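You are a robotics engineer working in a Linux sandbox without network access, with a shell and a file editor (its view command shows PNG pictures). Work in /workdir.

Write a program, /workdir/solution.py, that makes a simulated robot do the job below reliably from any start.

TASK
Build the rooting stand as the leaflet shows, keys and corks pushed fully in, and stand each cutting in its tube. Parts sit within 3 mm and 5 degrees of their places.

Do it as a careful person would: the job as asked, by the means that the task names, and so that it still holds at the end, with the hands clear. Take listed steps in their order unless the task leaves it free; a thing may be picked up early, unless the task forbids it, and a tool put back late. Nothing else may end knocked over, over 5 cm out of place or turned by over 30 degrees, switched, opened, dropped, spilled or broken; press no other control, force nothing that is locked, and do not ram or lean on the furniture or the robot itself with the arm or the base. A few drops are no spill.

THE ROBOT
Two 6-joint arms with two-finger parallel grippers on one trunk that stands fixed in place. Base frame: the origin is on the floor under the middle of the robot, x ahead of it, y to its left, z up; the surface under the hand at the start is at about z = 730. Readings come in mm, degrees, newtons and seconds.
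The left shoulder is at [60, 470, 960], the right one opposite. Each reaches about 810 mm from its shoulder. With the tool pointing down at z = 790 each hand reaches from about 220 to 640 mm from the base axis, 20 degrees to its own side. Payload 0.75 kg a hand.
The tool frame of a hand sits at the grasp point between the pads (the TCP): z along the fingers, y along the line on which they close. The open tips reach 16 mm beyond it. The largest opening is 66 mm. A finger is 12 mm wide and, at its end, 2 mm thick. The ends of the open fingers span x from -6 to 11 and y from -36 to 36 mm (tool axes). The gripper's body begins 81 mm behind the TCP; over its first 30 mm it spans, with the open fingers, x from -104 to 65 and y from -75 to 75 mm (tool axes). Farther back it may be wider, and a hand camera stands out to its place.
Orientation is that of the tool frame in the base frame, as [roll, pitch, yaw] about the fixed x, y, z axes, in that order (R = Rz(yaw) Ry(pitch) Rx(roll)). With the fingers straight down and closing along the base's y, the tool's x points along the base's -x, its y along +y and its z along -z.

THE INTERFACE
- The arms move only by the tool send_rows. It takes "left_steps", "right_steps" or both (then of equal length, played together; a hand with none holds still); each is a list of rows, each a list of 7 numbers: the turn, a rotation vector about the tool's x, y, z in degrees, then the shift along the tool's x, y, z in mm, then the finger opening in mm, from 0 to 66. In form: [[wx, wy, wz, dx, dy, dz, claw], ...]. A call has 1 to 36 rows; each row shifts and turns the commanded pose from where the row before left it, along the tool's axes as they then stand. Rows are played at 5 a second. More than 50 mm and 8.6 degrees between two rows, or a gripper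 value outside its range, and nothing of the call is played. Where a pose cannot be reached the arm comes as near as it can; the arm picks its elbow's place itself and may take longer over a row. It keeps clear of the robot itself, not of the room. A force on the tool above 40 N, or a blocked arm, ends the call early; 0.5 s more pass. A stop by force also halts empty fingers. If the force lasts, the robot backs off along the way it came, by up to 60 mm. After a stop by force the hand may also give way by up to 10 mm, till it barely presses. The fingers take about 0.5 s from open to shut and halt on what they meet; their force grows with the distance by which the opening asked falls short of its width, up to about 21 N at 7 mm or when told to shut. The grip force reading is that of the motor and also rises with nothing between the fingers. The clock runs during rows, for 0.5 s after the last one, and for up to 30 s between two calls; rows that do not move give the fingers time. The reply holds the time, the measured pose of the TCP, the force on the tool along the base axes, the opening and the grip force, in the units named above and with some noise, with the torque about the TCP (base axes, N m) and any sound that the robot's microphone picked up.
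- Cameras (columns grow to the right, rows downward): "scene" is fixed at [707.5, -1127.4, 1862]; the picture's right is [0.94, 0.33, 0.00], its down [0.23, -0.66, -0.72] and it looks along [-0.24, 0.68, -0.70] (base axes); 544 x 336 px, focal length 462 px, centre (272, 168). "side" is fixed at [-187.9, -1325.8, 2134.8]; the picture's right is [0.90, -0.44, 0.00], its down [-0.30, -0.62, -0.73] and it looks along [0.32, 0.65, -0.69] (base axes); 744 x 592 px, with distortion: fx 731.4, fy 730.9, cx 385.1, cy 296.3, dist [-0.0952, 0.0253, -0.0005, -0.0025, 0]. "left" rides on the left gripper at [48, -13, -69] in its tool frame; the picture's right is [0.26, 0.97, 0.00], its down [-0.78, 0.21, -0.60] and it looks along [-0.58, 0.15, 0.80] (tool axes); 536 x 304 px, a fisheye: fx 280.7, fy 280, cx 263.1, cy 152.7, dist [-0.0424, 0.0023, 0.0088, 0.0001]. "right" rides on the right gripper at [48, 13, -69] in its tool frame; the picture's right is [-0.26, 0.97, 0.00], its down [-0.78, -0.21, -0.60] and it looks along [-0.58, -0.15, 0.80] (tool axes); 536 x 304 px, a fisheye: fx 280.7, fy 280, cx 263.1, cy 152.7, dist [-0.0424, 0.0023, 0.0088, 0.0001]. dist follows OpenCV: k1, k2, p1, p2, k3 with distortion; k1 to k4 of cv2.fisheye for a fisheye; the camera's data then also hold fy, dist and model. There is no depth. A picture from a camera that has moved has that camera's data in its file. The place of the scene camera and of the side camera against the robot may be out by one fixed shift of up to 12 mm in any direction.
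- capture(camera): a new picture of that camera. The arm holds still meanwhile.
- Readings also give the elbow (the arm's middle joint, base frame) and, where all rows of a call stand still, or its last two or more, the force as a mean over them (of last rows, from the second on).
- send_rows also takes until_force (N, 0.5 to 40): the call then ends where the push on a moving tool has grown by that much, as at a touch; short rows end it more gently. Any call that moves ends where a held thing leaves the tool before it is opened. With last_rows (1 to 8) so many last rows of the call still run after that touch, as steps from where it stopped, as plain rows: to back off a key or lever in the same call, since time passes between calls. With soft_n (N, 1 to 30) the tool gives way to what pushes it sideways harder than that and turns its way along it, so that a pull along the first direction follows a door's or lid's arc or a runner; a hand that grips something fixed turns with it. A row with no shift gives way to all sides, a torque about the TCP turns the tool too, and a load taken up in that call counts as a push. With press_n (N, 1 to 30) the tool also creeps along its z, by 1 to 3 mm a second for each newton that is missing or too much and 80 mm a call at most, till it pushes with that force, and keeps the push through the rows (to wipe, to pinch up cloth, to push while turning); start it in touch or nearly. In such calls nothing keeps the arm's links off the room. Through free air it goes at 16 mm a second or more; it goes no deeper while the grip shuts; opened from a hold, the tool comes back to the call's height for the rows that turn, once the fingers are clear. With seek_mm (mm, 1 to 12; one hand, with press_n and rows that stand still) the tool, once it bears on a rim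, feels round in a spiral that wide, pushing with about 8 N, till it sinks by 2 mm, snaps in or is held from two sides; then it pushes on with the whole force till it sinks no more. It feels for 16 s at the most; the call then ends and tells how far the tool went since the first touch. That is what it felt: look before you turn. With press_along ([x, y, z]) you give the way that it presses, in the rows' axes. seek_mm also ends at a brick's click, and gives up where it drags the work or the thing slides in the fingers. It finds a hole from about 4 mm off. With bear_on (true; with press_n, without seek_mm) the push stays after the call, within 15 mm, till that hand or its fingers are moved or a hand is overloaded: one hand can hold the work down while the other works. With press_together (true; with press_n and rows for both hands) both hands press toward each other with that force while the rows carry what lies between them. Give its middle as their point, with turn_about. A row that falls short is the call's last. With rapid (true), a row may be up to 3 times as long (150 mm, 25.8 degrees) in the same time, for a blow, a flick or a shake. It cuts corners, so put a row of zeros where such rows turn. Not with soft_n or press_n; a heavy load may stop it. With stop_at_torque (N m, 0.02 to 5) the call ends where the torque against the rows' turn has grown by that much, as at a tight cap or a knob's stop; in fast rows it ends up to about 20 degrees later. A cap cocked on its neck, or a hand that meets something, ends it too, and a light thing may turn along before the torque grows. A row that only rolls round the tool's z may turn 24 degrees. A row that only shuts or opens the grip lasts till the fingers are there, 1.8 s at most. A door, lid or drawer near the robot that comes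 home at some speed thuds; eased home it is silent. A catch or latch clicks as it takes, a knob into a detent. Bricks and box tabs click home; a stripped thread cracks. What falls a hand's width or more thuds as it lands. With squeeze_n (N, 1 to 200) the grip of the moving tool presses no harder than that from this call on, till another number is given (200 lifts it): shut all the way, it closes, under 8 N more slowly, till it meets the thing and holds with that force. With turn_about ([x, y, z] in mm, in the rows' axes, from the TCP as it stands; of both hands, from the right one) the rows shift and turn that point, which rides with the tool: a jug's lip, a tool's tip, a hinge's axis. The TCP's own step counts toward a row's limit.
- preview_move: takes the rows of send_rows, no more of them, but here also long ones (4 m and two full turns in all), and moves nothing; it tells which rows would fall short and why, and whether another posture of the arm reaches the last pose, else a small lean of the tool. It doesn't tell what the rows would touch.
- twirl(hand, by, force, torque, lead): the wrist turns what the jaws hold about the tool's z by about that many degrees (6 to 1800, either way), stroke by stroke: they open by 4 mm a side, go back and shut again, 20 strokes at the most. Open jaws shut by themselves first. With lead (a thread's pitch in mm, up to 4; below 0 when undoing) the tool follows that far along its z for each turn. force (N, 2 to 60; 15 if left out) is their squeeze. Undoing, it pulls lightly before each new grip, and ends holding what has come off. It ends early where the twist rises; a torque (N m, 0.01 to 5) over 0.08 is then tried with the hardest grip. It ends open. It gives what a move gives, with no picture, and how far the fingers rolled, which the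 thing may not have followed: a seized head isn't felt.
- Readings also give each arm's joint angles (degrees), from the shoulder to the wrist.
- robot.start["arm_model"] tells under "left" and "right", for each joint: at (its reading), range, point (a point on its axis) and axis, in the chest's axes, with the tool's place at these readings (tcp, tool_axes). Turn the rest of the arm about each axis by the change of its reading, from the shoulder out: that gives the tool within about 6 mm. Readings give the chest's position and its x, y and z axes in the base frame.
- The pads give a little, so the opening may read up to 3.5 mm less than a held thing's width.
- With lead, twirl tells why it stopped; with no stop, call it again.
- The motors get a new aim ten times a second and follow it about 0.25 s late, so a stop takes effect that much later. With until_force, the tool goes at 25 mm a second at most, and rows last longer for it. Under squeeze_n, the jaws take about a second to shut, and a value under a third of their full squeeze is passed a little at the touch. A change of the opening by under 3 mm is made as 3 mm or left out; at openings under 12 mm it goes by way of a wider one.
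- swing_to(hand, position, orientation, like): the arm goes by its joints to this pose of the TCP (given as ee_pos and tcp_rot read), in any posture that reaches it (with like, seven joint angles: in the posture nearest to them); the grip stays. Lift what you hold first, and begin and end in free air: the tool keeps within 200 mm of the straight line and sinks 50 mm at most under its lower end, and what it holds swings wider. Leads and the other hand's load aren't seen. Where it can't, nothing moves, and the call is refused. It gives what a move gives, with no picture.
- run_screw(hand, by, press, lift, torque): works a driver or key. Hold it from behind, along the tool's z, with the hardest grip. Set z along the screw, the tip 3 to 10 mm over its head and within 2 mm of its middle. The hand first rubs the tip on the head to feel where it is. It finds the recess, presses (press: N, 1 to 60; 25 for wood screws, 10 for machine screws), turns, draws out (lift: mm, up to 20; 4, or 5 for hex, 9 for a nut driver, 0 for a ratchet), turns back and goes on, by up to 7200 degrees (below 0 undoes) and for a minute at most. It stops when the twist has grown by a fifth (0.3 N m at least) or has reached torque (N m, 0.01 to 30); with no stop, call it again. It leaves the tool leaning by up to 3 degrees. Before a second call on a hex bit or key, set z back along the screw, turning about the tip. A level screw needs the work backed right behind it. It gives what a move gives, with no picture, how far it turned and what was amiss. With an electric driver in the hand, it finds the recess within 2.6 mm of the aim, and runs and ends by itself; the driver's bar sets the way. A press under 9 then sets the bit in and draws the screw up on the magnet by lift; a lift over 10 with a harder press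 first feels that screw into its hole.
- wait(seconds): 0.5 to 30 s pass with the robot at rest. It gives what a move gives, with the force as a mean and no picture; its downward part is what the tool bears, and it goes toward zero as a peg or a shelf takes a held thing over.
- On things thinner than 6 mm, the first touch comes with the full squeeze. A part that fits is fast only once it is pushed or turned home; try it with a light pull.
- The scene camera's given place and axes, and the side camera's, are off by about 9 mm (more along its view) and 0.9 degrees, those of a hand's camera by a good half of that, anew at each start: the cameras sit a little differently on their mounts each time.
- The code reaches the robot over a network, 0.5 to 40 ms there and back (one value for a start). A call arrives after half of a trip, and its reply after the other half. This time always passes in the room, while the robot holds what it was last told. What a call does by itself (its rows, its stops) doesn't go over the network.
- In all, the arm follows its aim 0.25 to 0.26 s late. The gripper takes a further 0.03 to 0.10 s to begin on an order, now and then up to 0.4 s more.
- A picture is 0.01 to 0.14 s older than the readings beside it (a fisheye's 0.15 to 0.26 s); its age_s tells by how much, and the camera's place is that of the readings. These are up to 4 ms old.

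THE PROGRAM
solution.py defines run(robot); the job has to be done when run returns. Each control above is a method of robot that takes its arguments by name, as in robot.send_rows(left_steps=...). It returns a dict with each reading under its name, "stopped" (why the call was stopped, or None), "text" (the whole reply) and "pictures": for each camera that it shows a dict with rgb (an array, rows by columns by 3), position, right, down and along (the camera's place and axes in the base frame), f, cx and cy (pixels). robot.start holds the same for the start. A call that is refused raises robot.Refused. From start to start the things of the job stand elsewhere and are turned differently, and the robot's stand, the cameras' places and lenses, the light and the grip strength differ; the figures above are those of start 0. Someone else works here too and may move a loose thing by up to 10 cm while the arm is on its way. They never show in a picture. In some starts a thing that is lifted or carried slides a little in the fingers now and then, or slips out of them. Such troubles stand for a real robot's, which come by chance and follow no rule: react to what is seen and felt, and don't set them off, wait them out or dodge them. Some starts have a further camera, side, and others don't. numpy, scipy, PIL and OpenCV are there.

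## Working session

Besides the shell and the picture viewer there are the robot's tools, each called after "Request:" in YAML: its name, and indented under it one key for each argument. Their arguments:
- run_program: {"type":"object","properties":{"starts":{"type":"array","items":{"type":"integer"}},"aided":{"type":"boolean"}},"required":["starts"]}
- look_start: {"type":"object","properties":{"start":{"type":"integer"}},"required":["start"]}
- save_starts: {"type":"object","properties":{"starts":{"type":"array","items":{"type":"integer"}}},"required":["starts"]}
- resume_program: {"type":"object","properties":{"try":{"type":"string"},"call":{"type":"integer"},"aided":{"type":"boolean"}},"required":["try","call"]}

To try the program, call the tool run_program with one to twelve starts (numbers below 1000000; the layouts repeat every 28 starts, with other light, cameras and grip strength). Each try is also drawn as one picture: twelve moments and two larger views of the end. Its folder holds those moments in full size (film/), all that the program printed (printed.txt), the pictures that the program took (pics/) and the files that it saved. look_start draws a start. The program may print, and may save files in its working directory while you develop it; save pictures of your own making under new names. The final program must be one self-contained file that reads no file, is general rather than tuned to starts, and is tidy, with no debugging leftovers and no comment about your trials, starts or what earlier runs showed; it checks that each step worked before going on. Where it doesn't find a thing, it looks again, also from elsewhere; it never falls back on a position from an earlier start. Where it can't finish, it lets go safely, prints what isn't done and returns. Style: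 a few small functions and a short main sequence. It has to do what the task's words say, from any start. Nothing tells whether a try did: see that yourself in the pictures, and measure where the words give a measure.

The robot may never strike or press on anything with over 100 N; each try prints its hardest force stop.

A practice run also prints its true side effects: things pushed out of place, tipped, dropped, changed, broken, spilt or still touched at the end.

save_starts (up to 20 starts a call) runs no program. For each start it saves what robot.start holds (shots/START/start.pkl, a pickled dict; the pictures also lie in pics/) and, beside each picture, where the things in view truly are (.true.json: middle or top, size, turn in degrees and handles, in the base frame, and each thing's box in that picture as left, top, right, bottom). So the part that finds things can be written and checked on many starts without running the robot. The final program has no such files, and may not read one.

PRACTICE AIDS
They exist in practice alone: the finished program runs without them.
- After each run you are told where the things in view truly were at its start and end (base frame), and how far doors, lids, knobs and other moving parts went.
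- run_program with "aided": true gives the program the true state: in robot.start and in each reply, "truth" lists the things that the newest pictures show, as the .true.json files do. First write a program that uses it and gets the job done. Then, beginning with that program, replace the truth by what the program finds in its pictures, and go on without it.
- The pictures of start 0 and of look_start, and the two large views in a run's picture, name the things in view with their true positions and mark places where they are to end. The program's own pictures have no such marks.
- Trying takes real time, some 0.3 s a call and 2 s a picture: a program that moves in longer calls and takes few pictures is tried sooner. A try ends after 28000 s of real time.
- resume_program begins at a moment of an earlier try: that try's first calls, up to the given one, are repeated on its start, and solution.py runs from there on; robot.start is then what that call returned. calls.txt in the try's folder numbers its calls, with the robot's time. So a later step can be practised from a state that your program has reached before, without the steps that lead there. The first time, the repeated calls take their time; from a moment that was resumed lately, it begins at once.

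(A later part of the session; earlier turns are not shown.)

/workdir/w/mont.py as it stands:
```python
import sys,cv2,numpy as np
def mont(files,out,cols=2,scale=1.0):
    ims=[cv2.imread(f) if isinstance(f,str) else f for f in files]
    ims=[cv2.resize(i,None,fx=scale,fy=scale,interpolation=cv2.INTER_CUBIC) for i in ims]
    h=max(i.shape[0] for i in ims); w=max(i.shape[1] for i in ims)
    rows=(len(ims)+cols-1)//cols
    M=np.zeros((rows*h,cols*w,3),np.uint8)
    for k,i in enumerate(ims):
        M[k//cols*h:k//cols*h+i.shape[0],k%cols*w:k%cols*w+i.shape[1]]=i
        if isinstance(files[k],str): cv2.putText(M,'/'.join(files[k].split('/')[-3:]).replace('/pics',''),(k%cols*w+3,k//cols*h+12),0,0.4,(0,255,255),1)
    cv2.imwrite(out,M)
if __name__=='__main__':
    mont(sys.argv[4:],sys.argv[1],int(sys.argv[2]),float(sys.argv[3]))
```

View /workdir/w/a.png

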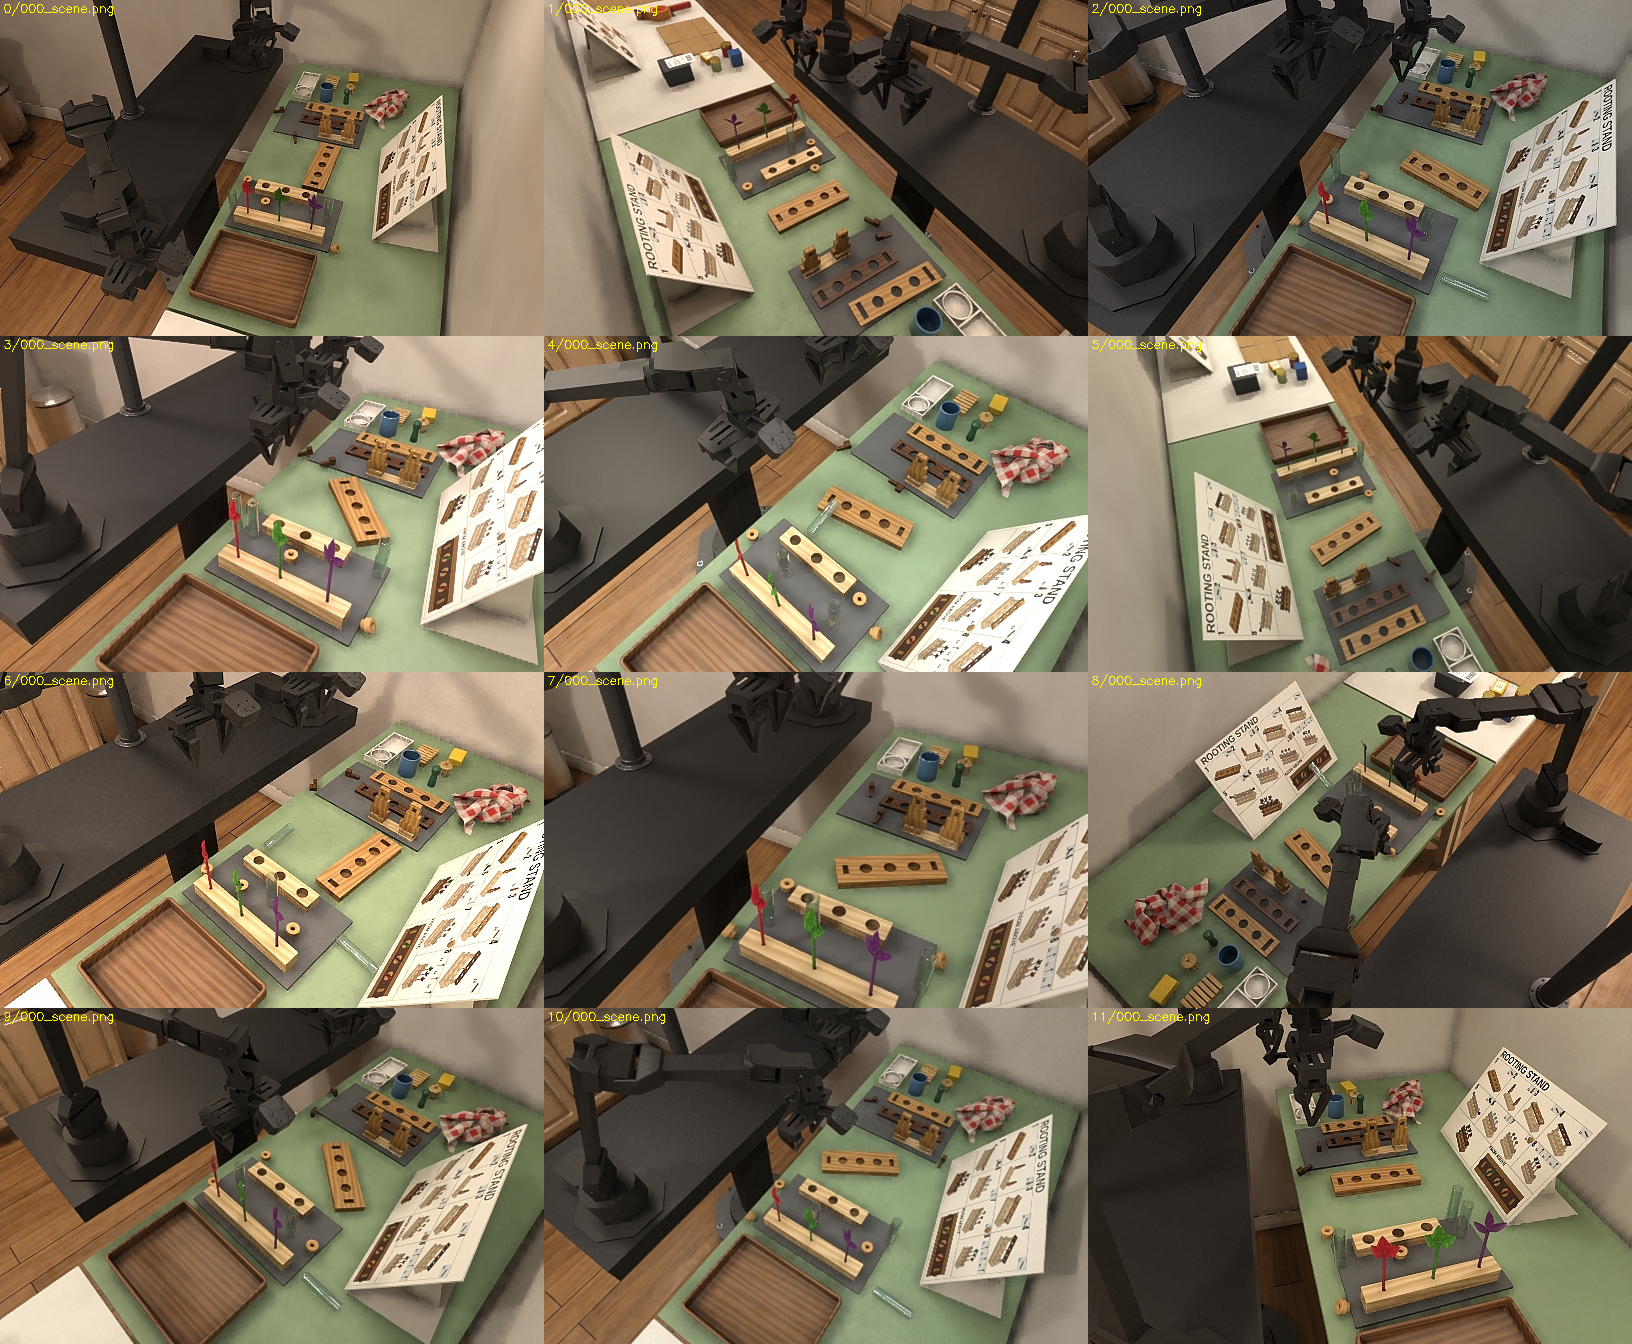

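View /workdir/w/b.png

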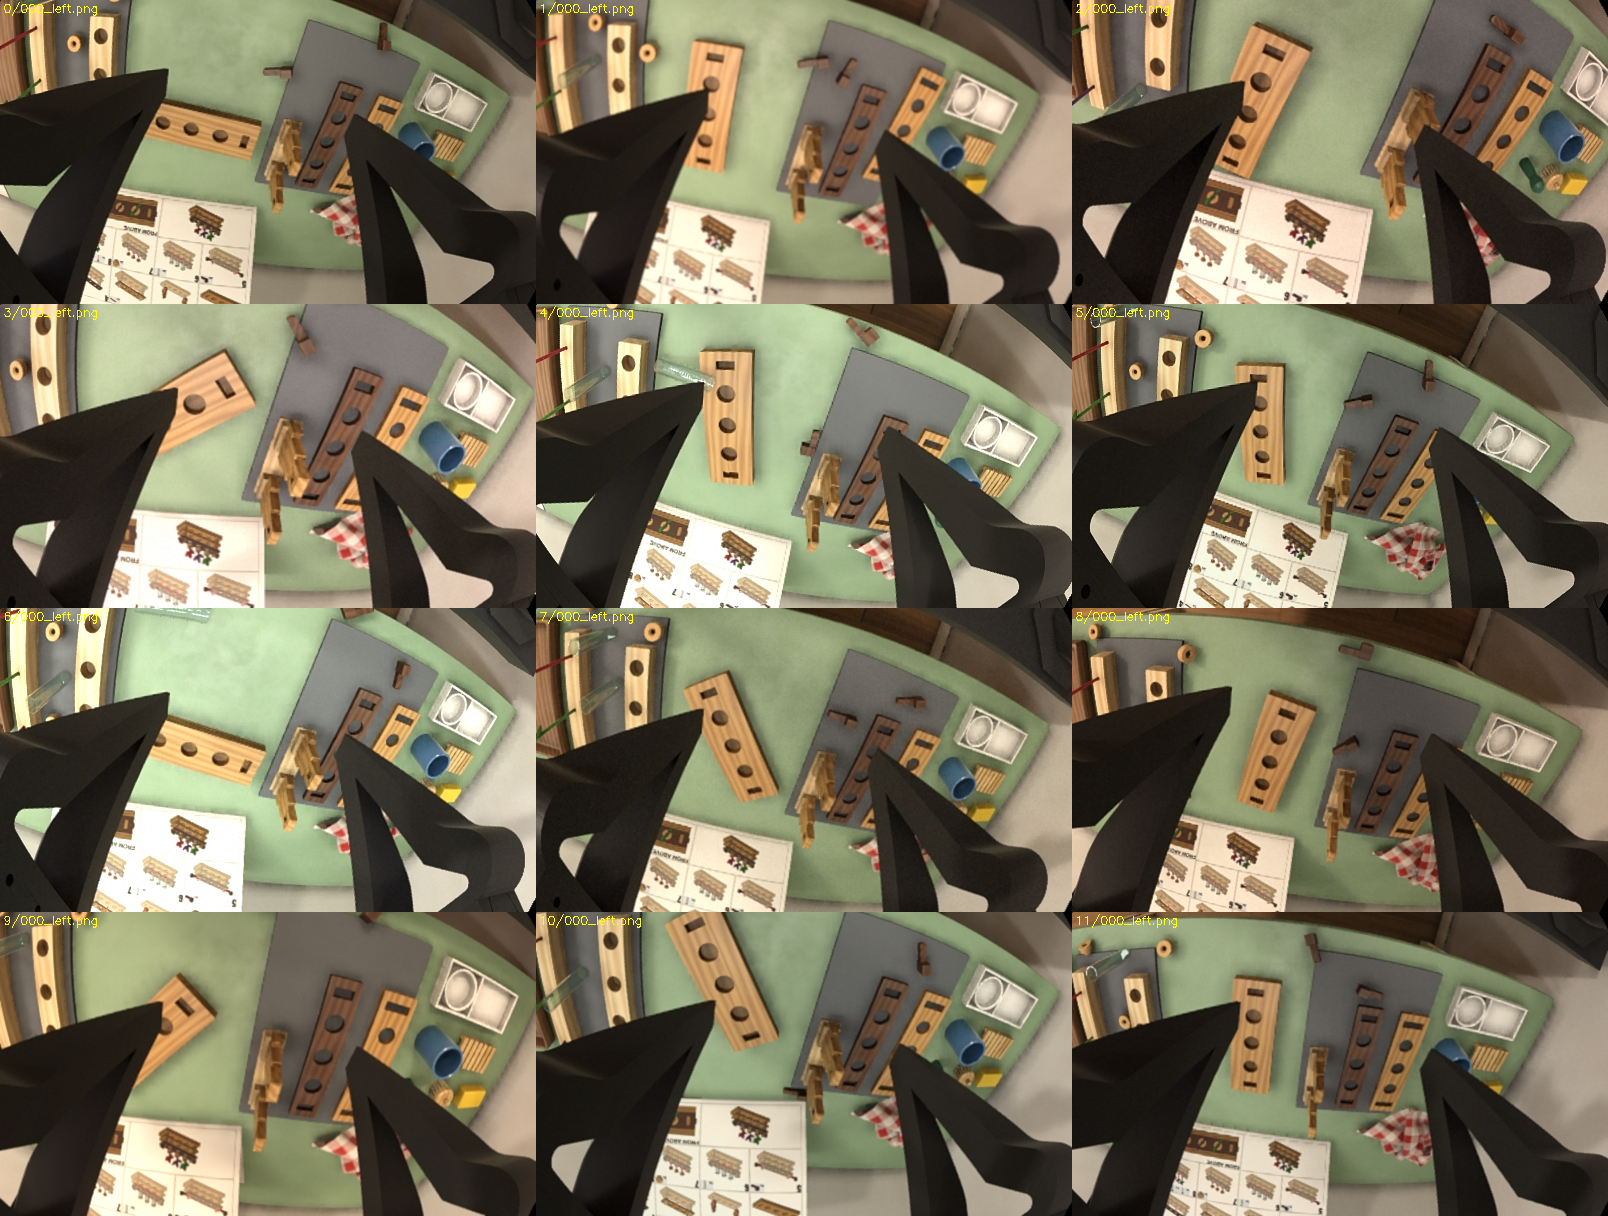

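```bash
cd /workdir; cat > w/tab2.py <<'E'
import json,pickle,glob
def things(s):
    th={}
    for f in glob.glob(f'/workdir/shots/{s}/pics/*.true.json'):
        for t in json.load(open(f))['things']:
            th[(t['name'],tuple(t['centre']))]=t
    return [th[k] for k in sorted(th)]
if __name__=='__main__':
  for s in range(14,28):
    d=pickle.load(open(f'shots/{s}/start.pkl','rb'))
    o=f"{s} {len(d['pictures'])} "
    for t in things(s):
        n=t['name']
        if n in('purple cutting','red cutting','narrow rail'): continue
        n={'cork collar':'C','green cutting':'G','rooting tube':'T','stand base':'B','stand upright':'U','tenon key':'K','wide rail':'W'}[n]
        o+=f" {n}({t['centre'][0]:.0f},{t['centre'][1]:.0f},{t['centre'][2]:.0f}|{t['yaw']:.0f},{t['tilt']})"
    print(o)
E
python3 w/tab2.py; python3 w/mont.py w/a.png 3 0.75 shots/{1,2,3,4,5,6}/pics/000_side.png
```

```text
14 4  C(383,-336,748|-159,0) C(461,-243,748|-159,0) C(507,-251,748|-88,0) G(542,-317,830|-28,1) T(360,-177,780|119,0) T(516,-99,757|103,72) T(723,-239,780|-123,0) B(539,-11,740|39,0) U(564,143,794|-91,0) U(652,142,794|-91,0) K(361,127,746|149,17) K(408,274,749|-50,0) W(569,295,743|-1,0)
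15 4  C(264,-270,740|-150,0) C(360,-175,748|-33,0) C(620,-295,740|-42,0) G(437,-269,830|-30,1) T(483,-187,788|148,0) T(569,-108,788|67,0) T(643,-186,772|-117,47) B(519,37,740|144,0) U(456,199,794|-91,0) U(543,198,794|-91,0) K(312,156,737|-170,90) K(389,190,749|-92,0) W(459,351,743|-1,0)
16 4  C(408,-115,748|-64,0) C(501,-154,748|172,0) C(546,-49,748|-96,0) G(426,-207,830|-29,1) T(287,33,743|1,90) T(294,-101,788|-69,0) T(632,-135,769|124,53) B(478,96,740|8,0) U(468,252,794|-90,0) U(556,252,794|-90,0) K(288,266,749|169,0) K(317,316,749|49,0) W(470,404,743|0,0)
17 4  C(302,-300,743|-135,61) C(624,-170,748|145,0) C(633,-235,748|82,0) G(486,-331,830|-28,1) T(321,-98,743|-175,90) T(411,-273,788|-29,0) T(477,-266,788|140,0) B(545,-15,740|32,0) U(498,163,794|-91,0) U(586,163,794|-91,0) K(314,269,749|119,0) K(392,153,749|-18,0) W(501,315,743|-1,0)
18 4  C(311,-209,740|-66,0) C(339,-108,748|77,0) C(540,-146,748|3,0) G(487,-219,830|-30,1) T(418,-173,788|-105,0) T(596,-90,788|-54,0) T(702,-145,757|74,72) B(444,103,740|-18,0) U(518,252,794|-90,0) U(606,252,794|-90,0) K(314,294,746|-46,15) K(332,359,749|114,0) W(520,404,743|0,0)
19 4  C(313,-269,740|58,0) C(322,-348,743|81,61) C(642,-219,748|5,0) G(496,-318,830|-29,1) T(339,-73,743|-175,90) T(402,-131,780|41,0) T(595,-214,788|-160,0) B(520,-12,740|-90,0) U(518,152,794|-90,0) U(606,152,794|-90,0) K(305,228,737|-97,90) K(413,131,749|90,0) W(468,309,743|-1,0)
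20 4  C(262,-182,740|169,0) C(262,-42,740|-83,0) C(428,-77,748|167,0) G(437,-169,830|-30,1) T(353,-92,788|-105,0) T(356,17,780|-118,0) T(497,-89,788|117,0) B(475,143,740|-16,0) U(448,312,794|-90,0) U(536,311,794|-90,0) K(289,401,749|99,0) K(379,321,749|-33,0) W(452,464,743|0,0)
21 4  C(373,-218,748|175,0) C(547,-184,748|11,0) C(622,-188,740|38,0) G(437,-269,830|-30,1) T(274,-84,780|-13,0) T(306,-129,788|-105,0) T(573,-117,788|-3,0) B(492,43,740|15,0) U(468,202,794|-90,0) U(556,202,794|-90,0) K(288,169,749|-119,0) K(373,195,749|-47,0) W(470,354,743|0,0)
22 4  C(355,-95,748|-168,0) C(366,18,740|-95,0) C(515,-76,748|148,0) G(437,-169,830|-30,1) T(277,-176,788|-149,0) T(279,17,780|-87,0) T(567,-94,788|97,0) B(541,136,740|96,0) U(468,302,794|-90,0) U(556,302,794|-90,0) K(256,387,737|-101,90) K(329,298,749|169,0) W(470,454,743|0,0)
23 4  C(308,-254,748|109,0) C(364,-181,748|-18,0) C(599,-155,748|35,0) G(475,-255,830|-19,2) T(270,-57,743|12,90) T(377,-40,756|175,74) T(544,-102,788|-52,0) B(426,61,740|31,0) U(468,202,794|-90,0) U(556,202,794|-90,0) K(256,197,745|-163,12) K(286,271,749|18,0) W(470,354,743|0,0)
24 4  C(470,-164,748|-175,0) C(547,-111,748|122,0) C(557,-159,748|-8,0) G(443,-235,830|-24,1) T(277,-115,788|-55,0) T(323,-175,788|-79,0) T(619,-160,780|36,0) B(424,36,740|12,0) U(469,186,794|-86,0) U(557,192,794|-86,0) K(267,250,749|-159,0) K(315,284,749|77,0) W(460,337,743|4,0)
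25 4  C(267,-266,742|-116,62) C(294,-206,748|52,0) C(304,-133,748|135,0) G(443,-255,830|-29,1) T(378,-165,788|105,0) T(587,-188,788|44,0) T(660,-101,765|77,59) B(477,24,740|-22,0) U(455,187,794|-87,0) U(543,192,794|-87,0) K(261,240,749|92,0) K(365,180,749|-87,0) W(449,339,743|3,0)
26 4  C(263,-266,740|3,0) C(369,-194,748|4,0) C(552,-163,748|-129,0) G(437,-269,830|-30,1) T(258,-217,780|-118,0) T(339,-83,780|60,0) T(421,-194,788|11,0) B(475,77,740|-6,0) U(468,202,794|-90,0) U(556,202,794|-90,0) K(274,205,749|163,0) K(378,177,749|-160,0) W(470,354,743|0,0)
27 4  C(298,-33,742|-5,62) C(413,-132,748|176,0) C(480,-152,748|-90,0) G(437,-219,830|-30,1) T(488,-82,793|-90,0) T(547,-114,788|-56,0) T(652,-58,758|76,71) B(401,125,740|6,0) U(468,252,794|-90,0) U(556,252,794|-90,0) K(260,220,741|143,0) K(378,250,749|-90,0) W(470,404,743|0,0)
```

View /workdir/w/a.png

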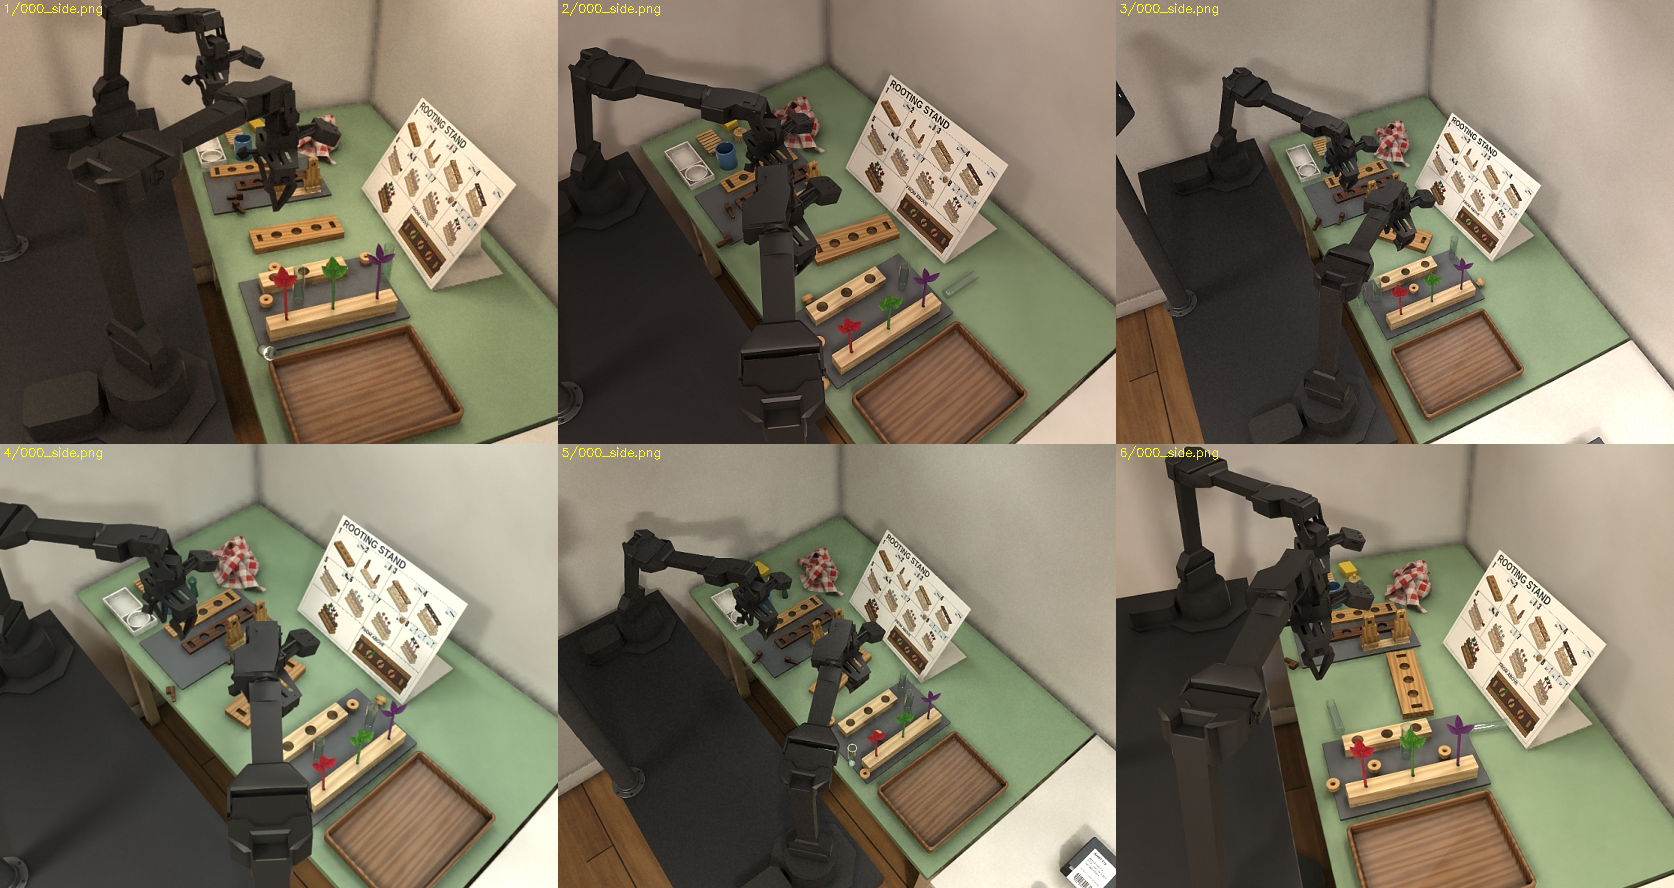

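```bash
cd /workdir; cat > solution.py <<'E'
import numpy as np, pickle, os, sys, time
from scipy.spatial.transform import Rotation as Rot
LOG=[]
def pose(r,h): return np.array(r[h+'_ee_pos'],float), Rot.from_euler('xyz',r[h+'_tcp_rot'],degrees=True).as_matrix()
def rows_to(p0,R0,p1,R1,op,step=40,ang=8):
    rv=Rot.from_matrix(R0.T@R1).as_rotvec()
    n=int(max(1,np.ceil(np.linalg.norm(p1-p0)/step),np.ceil(np.degrees(np.linalg.norm(rv))/ang)))
    rows=[];R=R0
    for i in range(n):
        rows.append(list(np.degrees(rv)/n)+list(R.T@(p1-p0)/n)+[op]); R=R@Rot.from_rotvec(rv/n).as_matrix()
    return [[float(x) for x in r] for r in rows]
DOWN=np.diag([-1.,1,-1])
def ori(yaw=0,pitch=0): return Rot.from_euler('z',yaw,degrees=True).as_matrix()@Rot.from_euler('y',-pitch,degrees=True).as_matrix()@DOWN
def run(robot):
    print(os.getcwd(),os.listdir('.'),os.path.exists('/workdir/w'),os.cpu_count(),sys.version, [a for a in dir(robot) if not a.startswith('_')])
    r=robot.start; LOG.append(r)
    cmd={h:pose(r,h) for h in('left','right')}
    def go(h,p,R,op=66):
        p=np.array(p,float)
        r=robot.send_rows(**{h+'_steps':rows_to(*cmd[h],p,R,op)}); cmd[h]=(p,R); LOG.append(r)
        q,Q=pose(r,h); print(h,p,'err',(q-p).round(1),np.degrees(Rot.from_matrix(Q@R.T).as_rotvec()).round(2),r['stopped'],list(r['pictures']),r['time_s'],r[h+'_contact_force'])
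        return r
    def cap(h):
        r=robot.capture(camera=h); LOG.append(r); return r
    r=go('left',[400,100,1050],ori(0,0)); print(r['text']); r=cap('left'); print(r['text'],r.keys()); print(r.get('truth'))
    for p in ([560,120,1020],[560,40,1020],[560,-40,1020],[540,120,940],[540,40,940],[540,-40,940]):
        go('left',p,ori(0,35)); cap('left')
    go('left',[400,100,1000],ori(0,0))
    for p,y,t in (([500,200,900],0,-30),([400,300,850],0,-30),([510,120,880],90,0),([468,130,850],90,20),([330,150,790],0,-30),([330,150,790],-70,0),([500,36,900],-90,-30)):
        go('left',p,ori(y,t)); cap('left')
    go('left',[300,300,1000],ori(0,0))
    for p,y,t in (([350,-250,1050],0,0),([450,-200,980],0,-30),([480,-190,900],0,0),([320,-150,830],0,-30),([442,-170,930],-90,20),([600,-330,850],0,-20)):
        go('right',p,ori(y,t)); cap('right')
        go('right',p[:2]+[1000],ori(y,t))
    pickle.dump(LOG,open('log.pkl','wb'))
E
```

```text
(no output)
```

Request:
run_program:
  starts: [0]
  aided: true

```text
start 0: the program ran to its end; ended at 47 s after 48 calls; force stops 0; side effects: none; picture: runs/004_start0/film.png
truly, at the start (base frame, mm): stand base middle [501.0, 36.0, 740.0], turned -92.0 degrees; stand upright middle [468.0, 202.0, 794.0], turned -90.0 degrees; tenon key middle [368.0, 151.0, 745.0], turned -69.0 degrees; stand upright middle [556.0, 202.0, 794.0], turned -90.0 degrees; tenon key middle [258.0, 293.0, 745.0], turned -166.0 degrees; wide rail middle [470.0, 354.0, 743.0], turned 0.0 degrees; narrow rail middle [470.0, 274.0, 743.0], turned 0.0 degrees; rooting tube middle [285.0, -250.0, 788.0], turned 83.0 degrees; green cutting middle [442.0, -270.0, 830.0], turned -30.0 degrees; rooting tube middle [573.0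, -190.0, 788.0], turned -12.0 degrees; purple cutting middle [543.0, -268.0, 832.0], turned -30.0 degrees; rooting tube middle [525.0, -198.0, 788.0], turned 112.0 degrees; red cutting middle [342.0, -270.0, 829.0], turned -30.0 degrees; cork collar middle [282.0, -116.0, 748.0], turned 126.0 degrees; cork collar middle [371.0, -191.0, 748.0], turned 47.0 degrees; cork collar middle [621.0, -293.0, 742.0], turned -28.0 degrees
truly, at the end (base frame, mm): stand base middle [501.0, 36.0, 740.0], turned -92.0 degrees; stand upright middle [388.0, 193.0, 752.0], turned 40.0 degrees; tenon key middle [363.0, 145.0, 741.0], turned -61.0 degrees; stand upright middle [556.0, 202.0, 794.0], turned -90.0 degrees; tenon key middle [258.0, 293.0, 745.0], turned -166.0 degrees; wide rail middle [470.0, 354.0, 743.0], turned 0.0 degrees; narrow rail middle [470.0, 274.0, 743.0], turned 0.0 degrees; rooting tube middle [285.0, -250.0, 788.0], turned 83.0 degrees; green cutting middle [442.0, -270.0, 830.0], turned -30.0 degrees; rooting tube middle [573.0, -190.0, 788.0], turned -12.0 degrees; purple cutting middle [543.0, -268.0, 832.0], turned -30.0 degrees; rooting tube middle [525.0, -198.0, 788.0], turned 112.0 degrees; red cutting middle [342.0, -270.0, 829.0], turned -30.0 degrees; cork collar middle [371.0, -191.0, 748.0], turned 47.0 degrees; cork collar middle [621.0, -293.0, 742.0], turned -28.0 degrees; stand board middle [440.0, -202.0, 752.0], turned -90.0 degrees
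0. 1020.] err [-2.3 18.8  0.7] [-0.33  0.4  -0.03] None [] 4.0 [-4.8, 4.5, -0.1]
left [ 560.  -40. 1020.] err [-2.4 99.   0.8] [-0.33  0.5  -0.03] None [] 4.8 [-3.6, 3.9, 0.1]
left [540. 120. 940.] err [ -1.8 100.6 -10.7] [0.08 1.4  0.46] None [] 6.5 [10.0, -7.5, -1.4]
left [540.  40. 940.] err [-6.8 99.2 -0.5] [-0.33  0.6  -0.23] None [] 7.4 [-7.5, 6.3, 0.5]
left [540. -40. 940.] err [-2.8 99.5 -1. ] [-0.16  0.3   0.09] None [] 8.5 [-10.1, 11.7, -1.6]
left [ 400.  100. 1000.] err [ 3.  98.1 -6.8] [-0.1  0.5  0. ] None [] 10.3 [8.9, -7.6, 1.8]
left [500. 200. 900.] err [-1.2 99.7  0.3] [-0.17  0.2   0.4 ] None [] 11.9 [-16.6, 5.6, -0.9]
left [400. 300. 850.] err [-0.9 96.3 -8.2] [-0.77  1.3   0.26] None [] 13.2 [9.4, -2.2, -3.7]
left [510. 120. 880.] err [-5.2 97.7 -0.4] [-0.6  0.4 -0.3] None [] 16.1 [-10.0, 5.8, -0.8]
left [468. 130. 850.] err [ 1.2 95.   5.1] [-1.5  -0.19 -0.27] None [] 17.2 [0.4, -1.4, 2.4]
left [330. 150. 790.] err [ 2.9 96.3  4.1] [-0.79 -0.9  -0.06] None [] 20.4 [0.5, -0.2, 2.4]
left [330. 150. 790.] err [-0.9 98.5 -3.4] [0.13 0.8  0.5 ] None [] 22.9 [6.4, -4.5, -4.0]
left [500.  36. 900.] err [-15.2 108.8  -9.7] [-3.1  -0.13  1.55] None [] 24.9 [-5.0, 4.9, 1.8]
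left [ 300.  300. 1000.] err [-23.4 108.9 -26.3] [-3.   -0.23  1.09] None [] 28.0 [6.0, -1.0, 1.5]
right [ 350. -250. 1050.] err [-4.5 -2.6 -5.9] [-1.1  0.4  0.4] None [] 31.1 [-6.1, -5.7, -3.5]
right [ 350. -250. 1000.] err [-2.2 -0.9  0.6] [-0.6 -0.3  0.5] None [] 32.1 [0.5, 0.3, 4.5]
right [ 450. -200.  980.] err [-0.7 -3.3 -5.6] [-1.56  0.01  0.  ] None [] 33.4 [-12.1, -7.2, -3.6]
right [ 450. -200. 1000.] err [ -0.5  -2.1 -10.5] [-1.3   0.11 -0.05] None [] 34.1 [8.3, 4.6, 3.3]
right [ 480. -190.  900.] err [ -0.7  -3.4 -16.6] [-1.7   1.6   0.12] None [] 35.4 [12.6, 7.9, -1.6]
right [ 480. -190. 1000.] err [ -1.1  -2.7 -22.4] [-2.    1.7  -0.07] None [] 36.5 [1.3, 0.7, -4.7]
right [ 320. -150.  830.] err [ 1.8 -3.3 -1.1] [-1.4  -0.89  0.29] None [] 38.2 [0.6, 1.0, 3.3]
right [ 320. -150. 1000.] err [ -0.7  -3.  -19.2] [-2.49  1.03  0.07] None [] 39.8 [0.7, 0.7, -4.6]
right [ 442. -170.  930.] err [-1.8 -4.4 -7.7] [-1.1   0.47  0.12] None [] 42.9 [-9.8, -9.9, -1.9]
right [ 442. -170. 1000.] err [ -0.2  -2.6 -12.5] [-1.6   0.47 -0.28] None [] 43.8 [-8.9, -7.4, -3.0]
right [ 600. -330.  850.] err [-21.3  17.1  15.3] [ -5.42  -3.82 -11.3 ] None [] 46.7 [-9.6, -2.0, 0.7]
right [ 600. -330. 1000.] err [ -23.3   17.2 -124.9] [ -5.39  -3.63 -11.09] None [] 47.4 [-3.0, -1.4, 0.2]
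```

```bash
cd /workdir; ls runs/004_start0 runs/004_start0/pics | head -60; head -c 4500 runs/004_start0/printed.txt | cut -c1-700; cat runs/004_start0/calls.txt | cut -c1-200 | head -20
```

```text
runs/004_start0:
calls.txt
film
film.png
log.pkl
pics
printed.txt
solution.py

runs/004_start0/pics:
000_left.json
000_left.png
000_right.json
000_right.png
000_scene.json
000_scene.png
000_side.json
000_side.png
002_left.json
002_left.png
004_left.json
004_left.png
006_left.json
006_left.png
008_left.json
008_left.png
011_left.json
011_left.png
013_left.json
013_left.png
015_left.json
015_left.png
019_left.json
019_left.png
021_left.json
021_left.png
023_left.json
023_left.png
026_left.json
026_left.png
028_left.json
028_left.png
031_left.json
031_left.png
033_left.json
033_left.png
037_right.json
037_right.png
041_right.json
041_right.png
044_right.json
044_right.png
047_right.json
047_right.png
051_right.json
051_right.png
055_right.json
055_right.png
/workdir/runs/004_start0 ['.link', 'solution.py', 'printed.txt', 'pics'] True 2 3.13.15 (main, Aug  5 2026, 12:25:43) [GCC 15.3.0] ['Refused', 'start']
left [ 400.  100. 1050.] err [-2.2  4.1  0.4] [-0.1 -0.   0.3] None [] 1.4 [-9.1, 10.9, -7.0]
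time_s: 1.4
left_ee_pos: [397.8, 104.1, 1050.4]
left_tcp_rot: [-179.9, 0.0, -179.7]
left_contact_force: [-9.1, 10.9, -7.0]
left_torque: [-0.11, -0.15, 0.02]
left_gripper_width: 65.9
left_gripper_force: 0.1
left_joint angles: [47.2, 30.7, 0.0, 47.2, 0.1, 102.0, 47.5]
left_elbow: [199.0, 320.1, 1187.1]
right_ee_pos: [311.0, -733.2, 1077.2]
right_tcp_rot: [179.0, -1.2, 179.8]
right_contact_force: [1.7, -2.0, 2.2]
right_torque: [0.14, 0.13, 0.01]
right_gripper_width: 65.9
right_gripper_force: 0.0
right_joint angles: [-46.2, 2.0, 0.0, 84.4, -0.2, 95.2, -46.1]
right_elbow: [108.0, -521.1, 1258.1]
left joints allow a turn about the tool's z of: [220.0, -120.0]
chest position: [0.0, -0.0, 960.2]
chest axes: [[1.0, 0.0, 0.0], [0.0, 1.0, 0.0], [0.0, 0.0, 1.0]]
taken dict_keys(['stopped', 'text', 'taken', 'truth', 'pictures'])
[{'name': 'stand base', 'centre': [501.0, 36.0, 740.0], 'size': [230.0, 76.0, 20.0], 'yaw': -92.0, 'tilt': 0, 'foot_top_z': [730.0, 750.0]}, {'name': 'stand upright', 'centre': [468.0, 202.0, 794.0], 'size': [12.0, 52.0, 101.0], 'yaw': -90.0, 'tilt': 0, 'foot_top_z': [743.0, 844.0]}, {'name': 'tenon key', 'centre': [368.0, 151.0, 745.0], 'size': [45.0, 14.0, 22.0], 'yaw': -69.0, 'tilt': 11, 'foot_top_z': [729.0, 760.0]}, {'name': 'stand upright', 'centre': [556.0, 202.0, 794.0], 'size': [12.0, 52.0, 101.0], 'yaw': -90.0, 'tilt': 0, 'foot_top_z': [743.0, 844.0]}, {'name': 'tenon key', 'centre': [258.0, 293.0, 745.0], 'size': [45.0, 14.0, 22.0], 'yaw': -166.0, 'tilt': 13, 'foot_top_z': [729.0,
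left [ 560.  120. 1020.] err [-0.6  1.2  3.6] [-0.74  0.39  0.29] None [] 2.9 [0.7, 0.6, 2.8]
left [ 560.   40. 1020.] err [-2.3 18.8  0.7] [-0.33  0.4  -0.03] None [] 4.0 [-4.8, 4.5, -0.1]
left [ 560.  -40. 1020.] err [-2.4 99.   0.8] [-0.33  0.5  -0.03] None [] 4.8 [-3.6, 3.9, 0.1]
left [540. 120. 940.] err [ -1.8 100.6 -10.7] [0.08 1.4  0.46] None [] 6.5 [10.0, -7.5, -1.4]
left [540.  40. 940.] err [-6.8 99.2 -0.5] [-0.33  0.6  -0.23] None [] 7.4 [-7.5, 6.3, 0.5]
left [540. -40. 940.] err [-2.8 99.5 -1. ] [-0.16  0.3   0.09] None [] 8.5 [-10.1, 11.7, -1.6]
left [ 400.  100. 1000.] err [ 3.  98.1 -6.8] [-0.1  0.5  0. ] None [] 10.3 [8.9, -7.6, 1.8]
left [500. 200. 900.] err [-1.2 99.7  0.3] [-0.17  0.2   0.4 ] None [] 11.9 [-16.6, 5.6, -0.9]
left [400. 300. 850.] err [-0.9 96.3 -8.2] [-0.77  1.3   0.26] None [] 13.2 [9.4, -2.2, -3.7]
left [510. 120. 880.] err [-5.2 97.7 -0.4] [-0.6  0.4 -0.3] None [] 16.1 [-10.0, 5.8, -0.8]
left [468. 130. 850.] err [ 1.2 95.   5.1] [-1.5  -0.19 -0.27] None [] 17.2 [0.4, -1.4, 2.4]
left [330. 150. 790.] err [ 2.9 96.3  4.1] [-0.79 -0.9  -0.06] None [] 20.4 [0.5, -0.2, 2.4]
left [330. 150. 790.] 
1 1.4 s send_rows
2 1.4 s capture
3 2.9 s send_rows
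4 2.9 s capture
5 4.0 s send_rows
6 4.0 s capture
7 4.8 s send_rows
8 4.8 s capture
9 6.5 s send_rows
10 6.5 s capture
11 7.4 s send_rows
12 7.4 s capture
13 8.5 s send_rows
14 8.6 s capture
15 10.3 s send_rows
16 11.9 s send_rows
17 11.9 s capture
18 13.2 s send_rows
19 13.2 s capture
20 16.1 s send_rows
```

View /workdir/runs/004_start0/film.png

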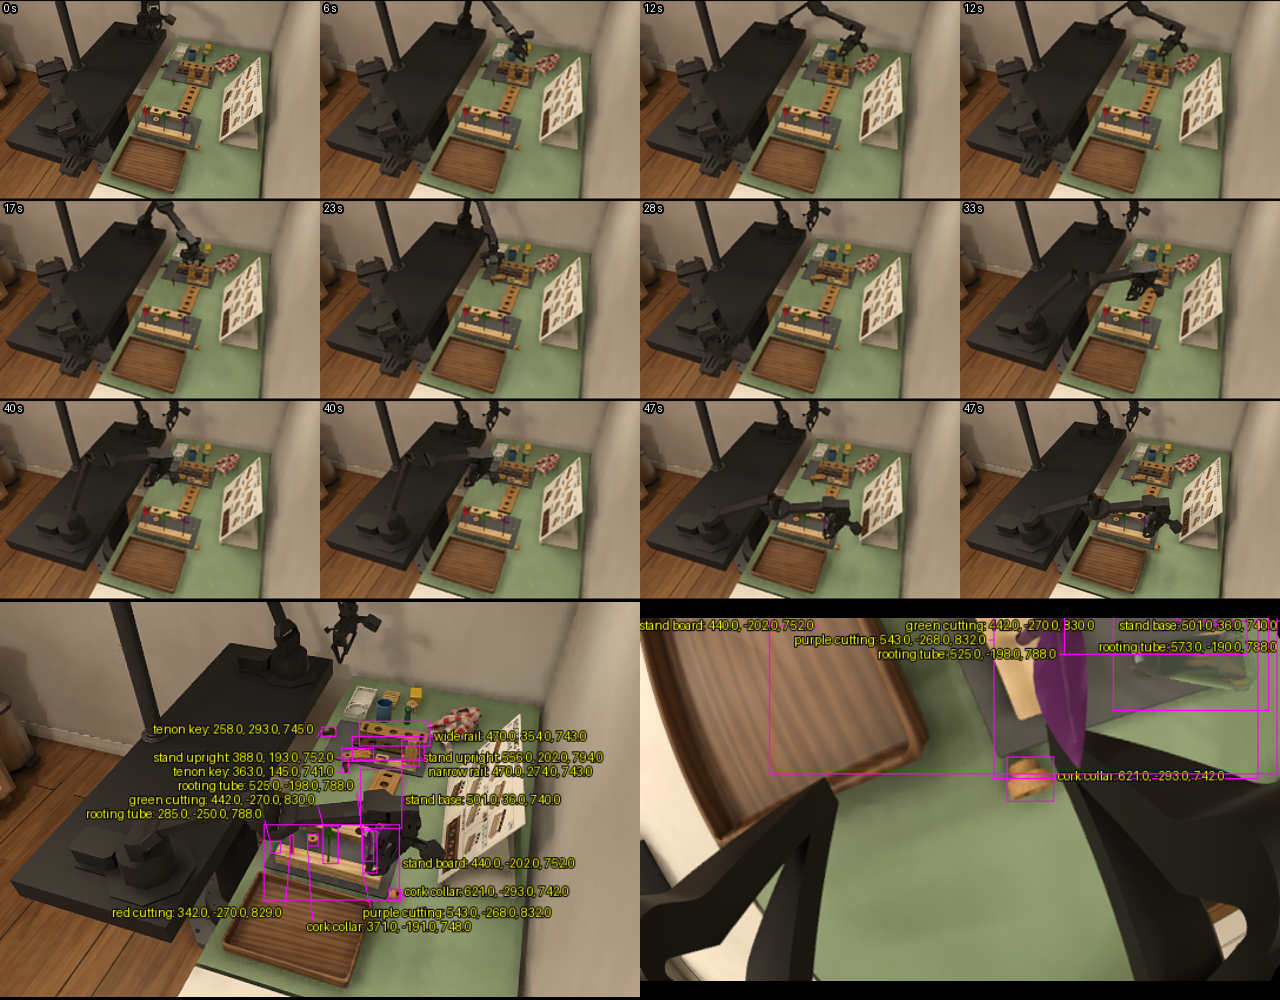

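```bash
cd /workdir; python3 - <<'E'
import cv2,sys
sys.path.insert(0,'w')
from mont import mont
mont([cv2.imread(f'runs/004_start0/pics/{n:03d}_left.png')[::-1,::-1].copy() for n in (4,6,11,13)],'w/a.png',2,1.8)
E
```

```text
(no output)
```

View /workdir/w/a.png

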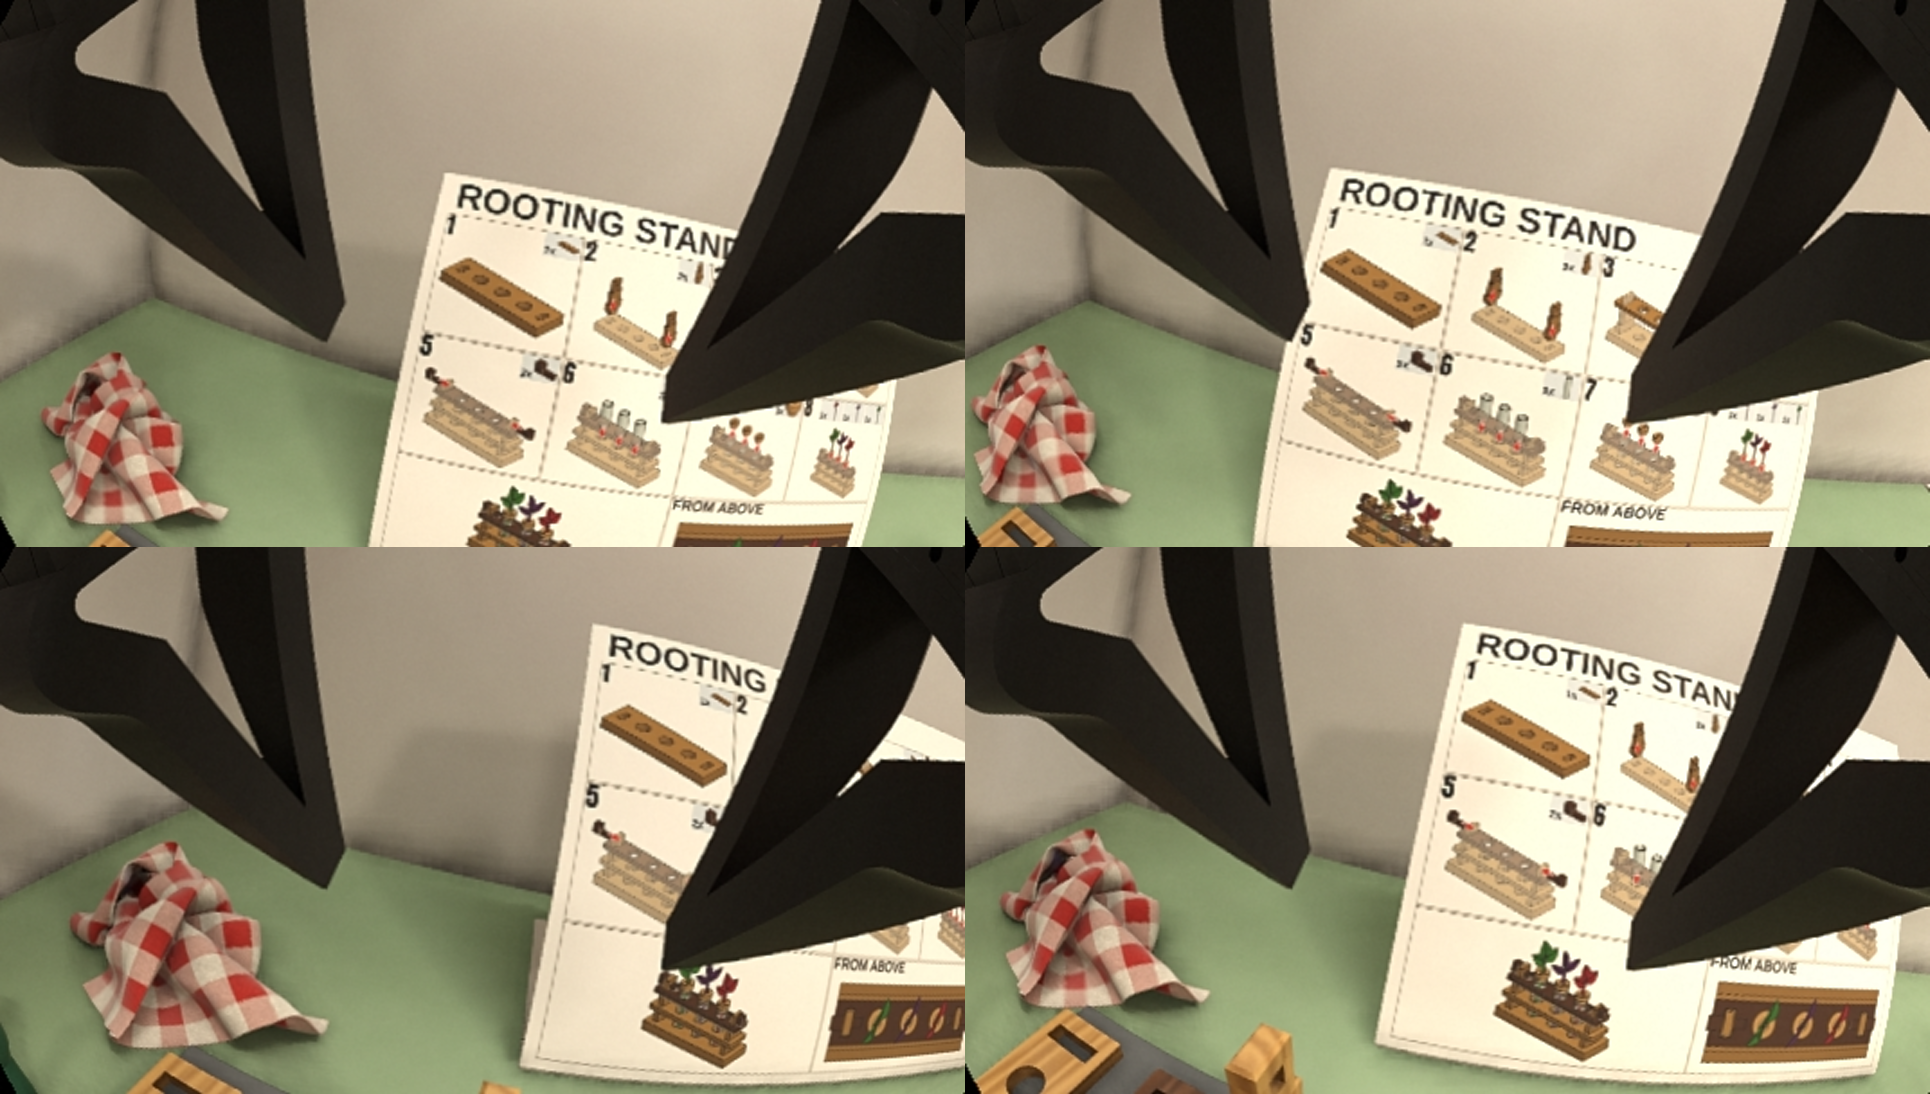

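```bash
cd /workdir; python3 - <<'E'
import cv2,sys
sys.path.insert(0,'w')
from mont import mont
mont([cv2.imread(f'runs/004_start0/pics/{n:03d}_left.png')[::-1,::-1].copy() for n in (19,21,23,26,28,33)],'w/a.png',2,1.6)
mont([cv2.imread(f'runs/004_start0/pics/{n:03d}_right.png')[::-1,::-1].copy() for n in (37,41,44,47,51,55)],'w/b.png',2,1.6)
E
```

```text
(no output)
```

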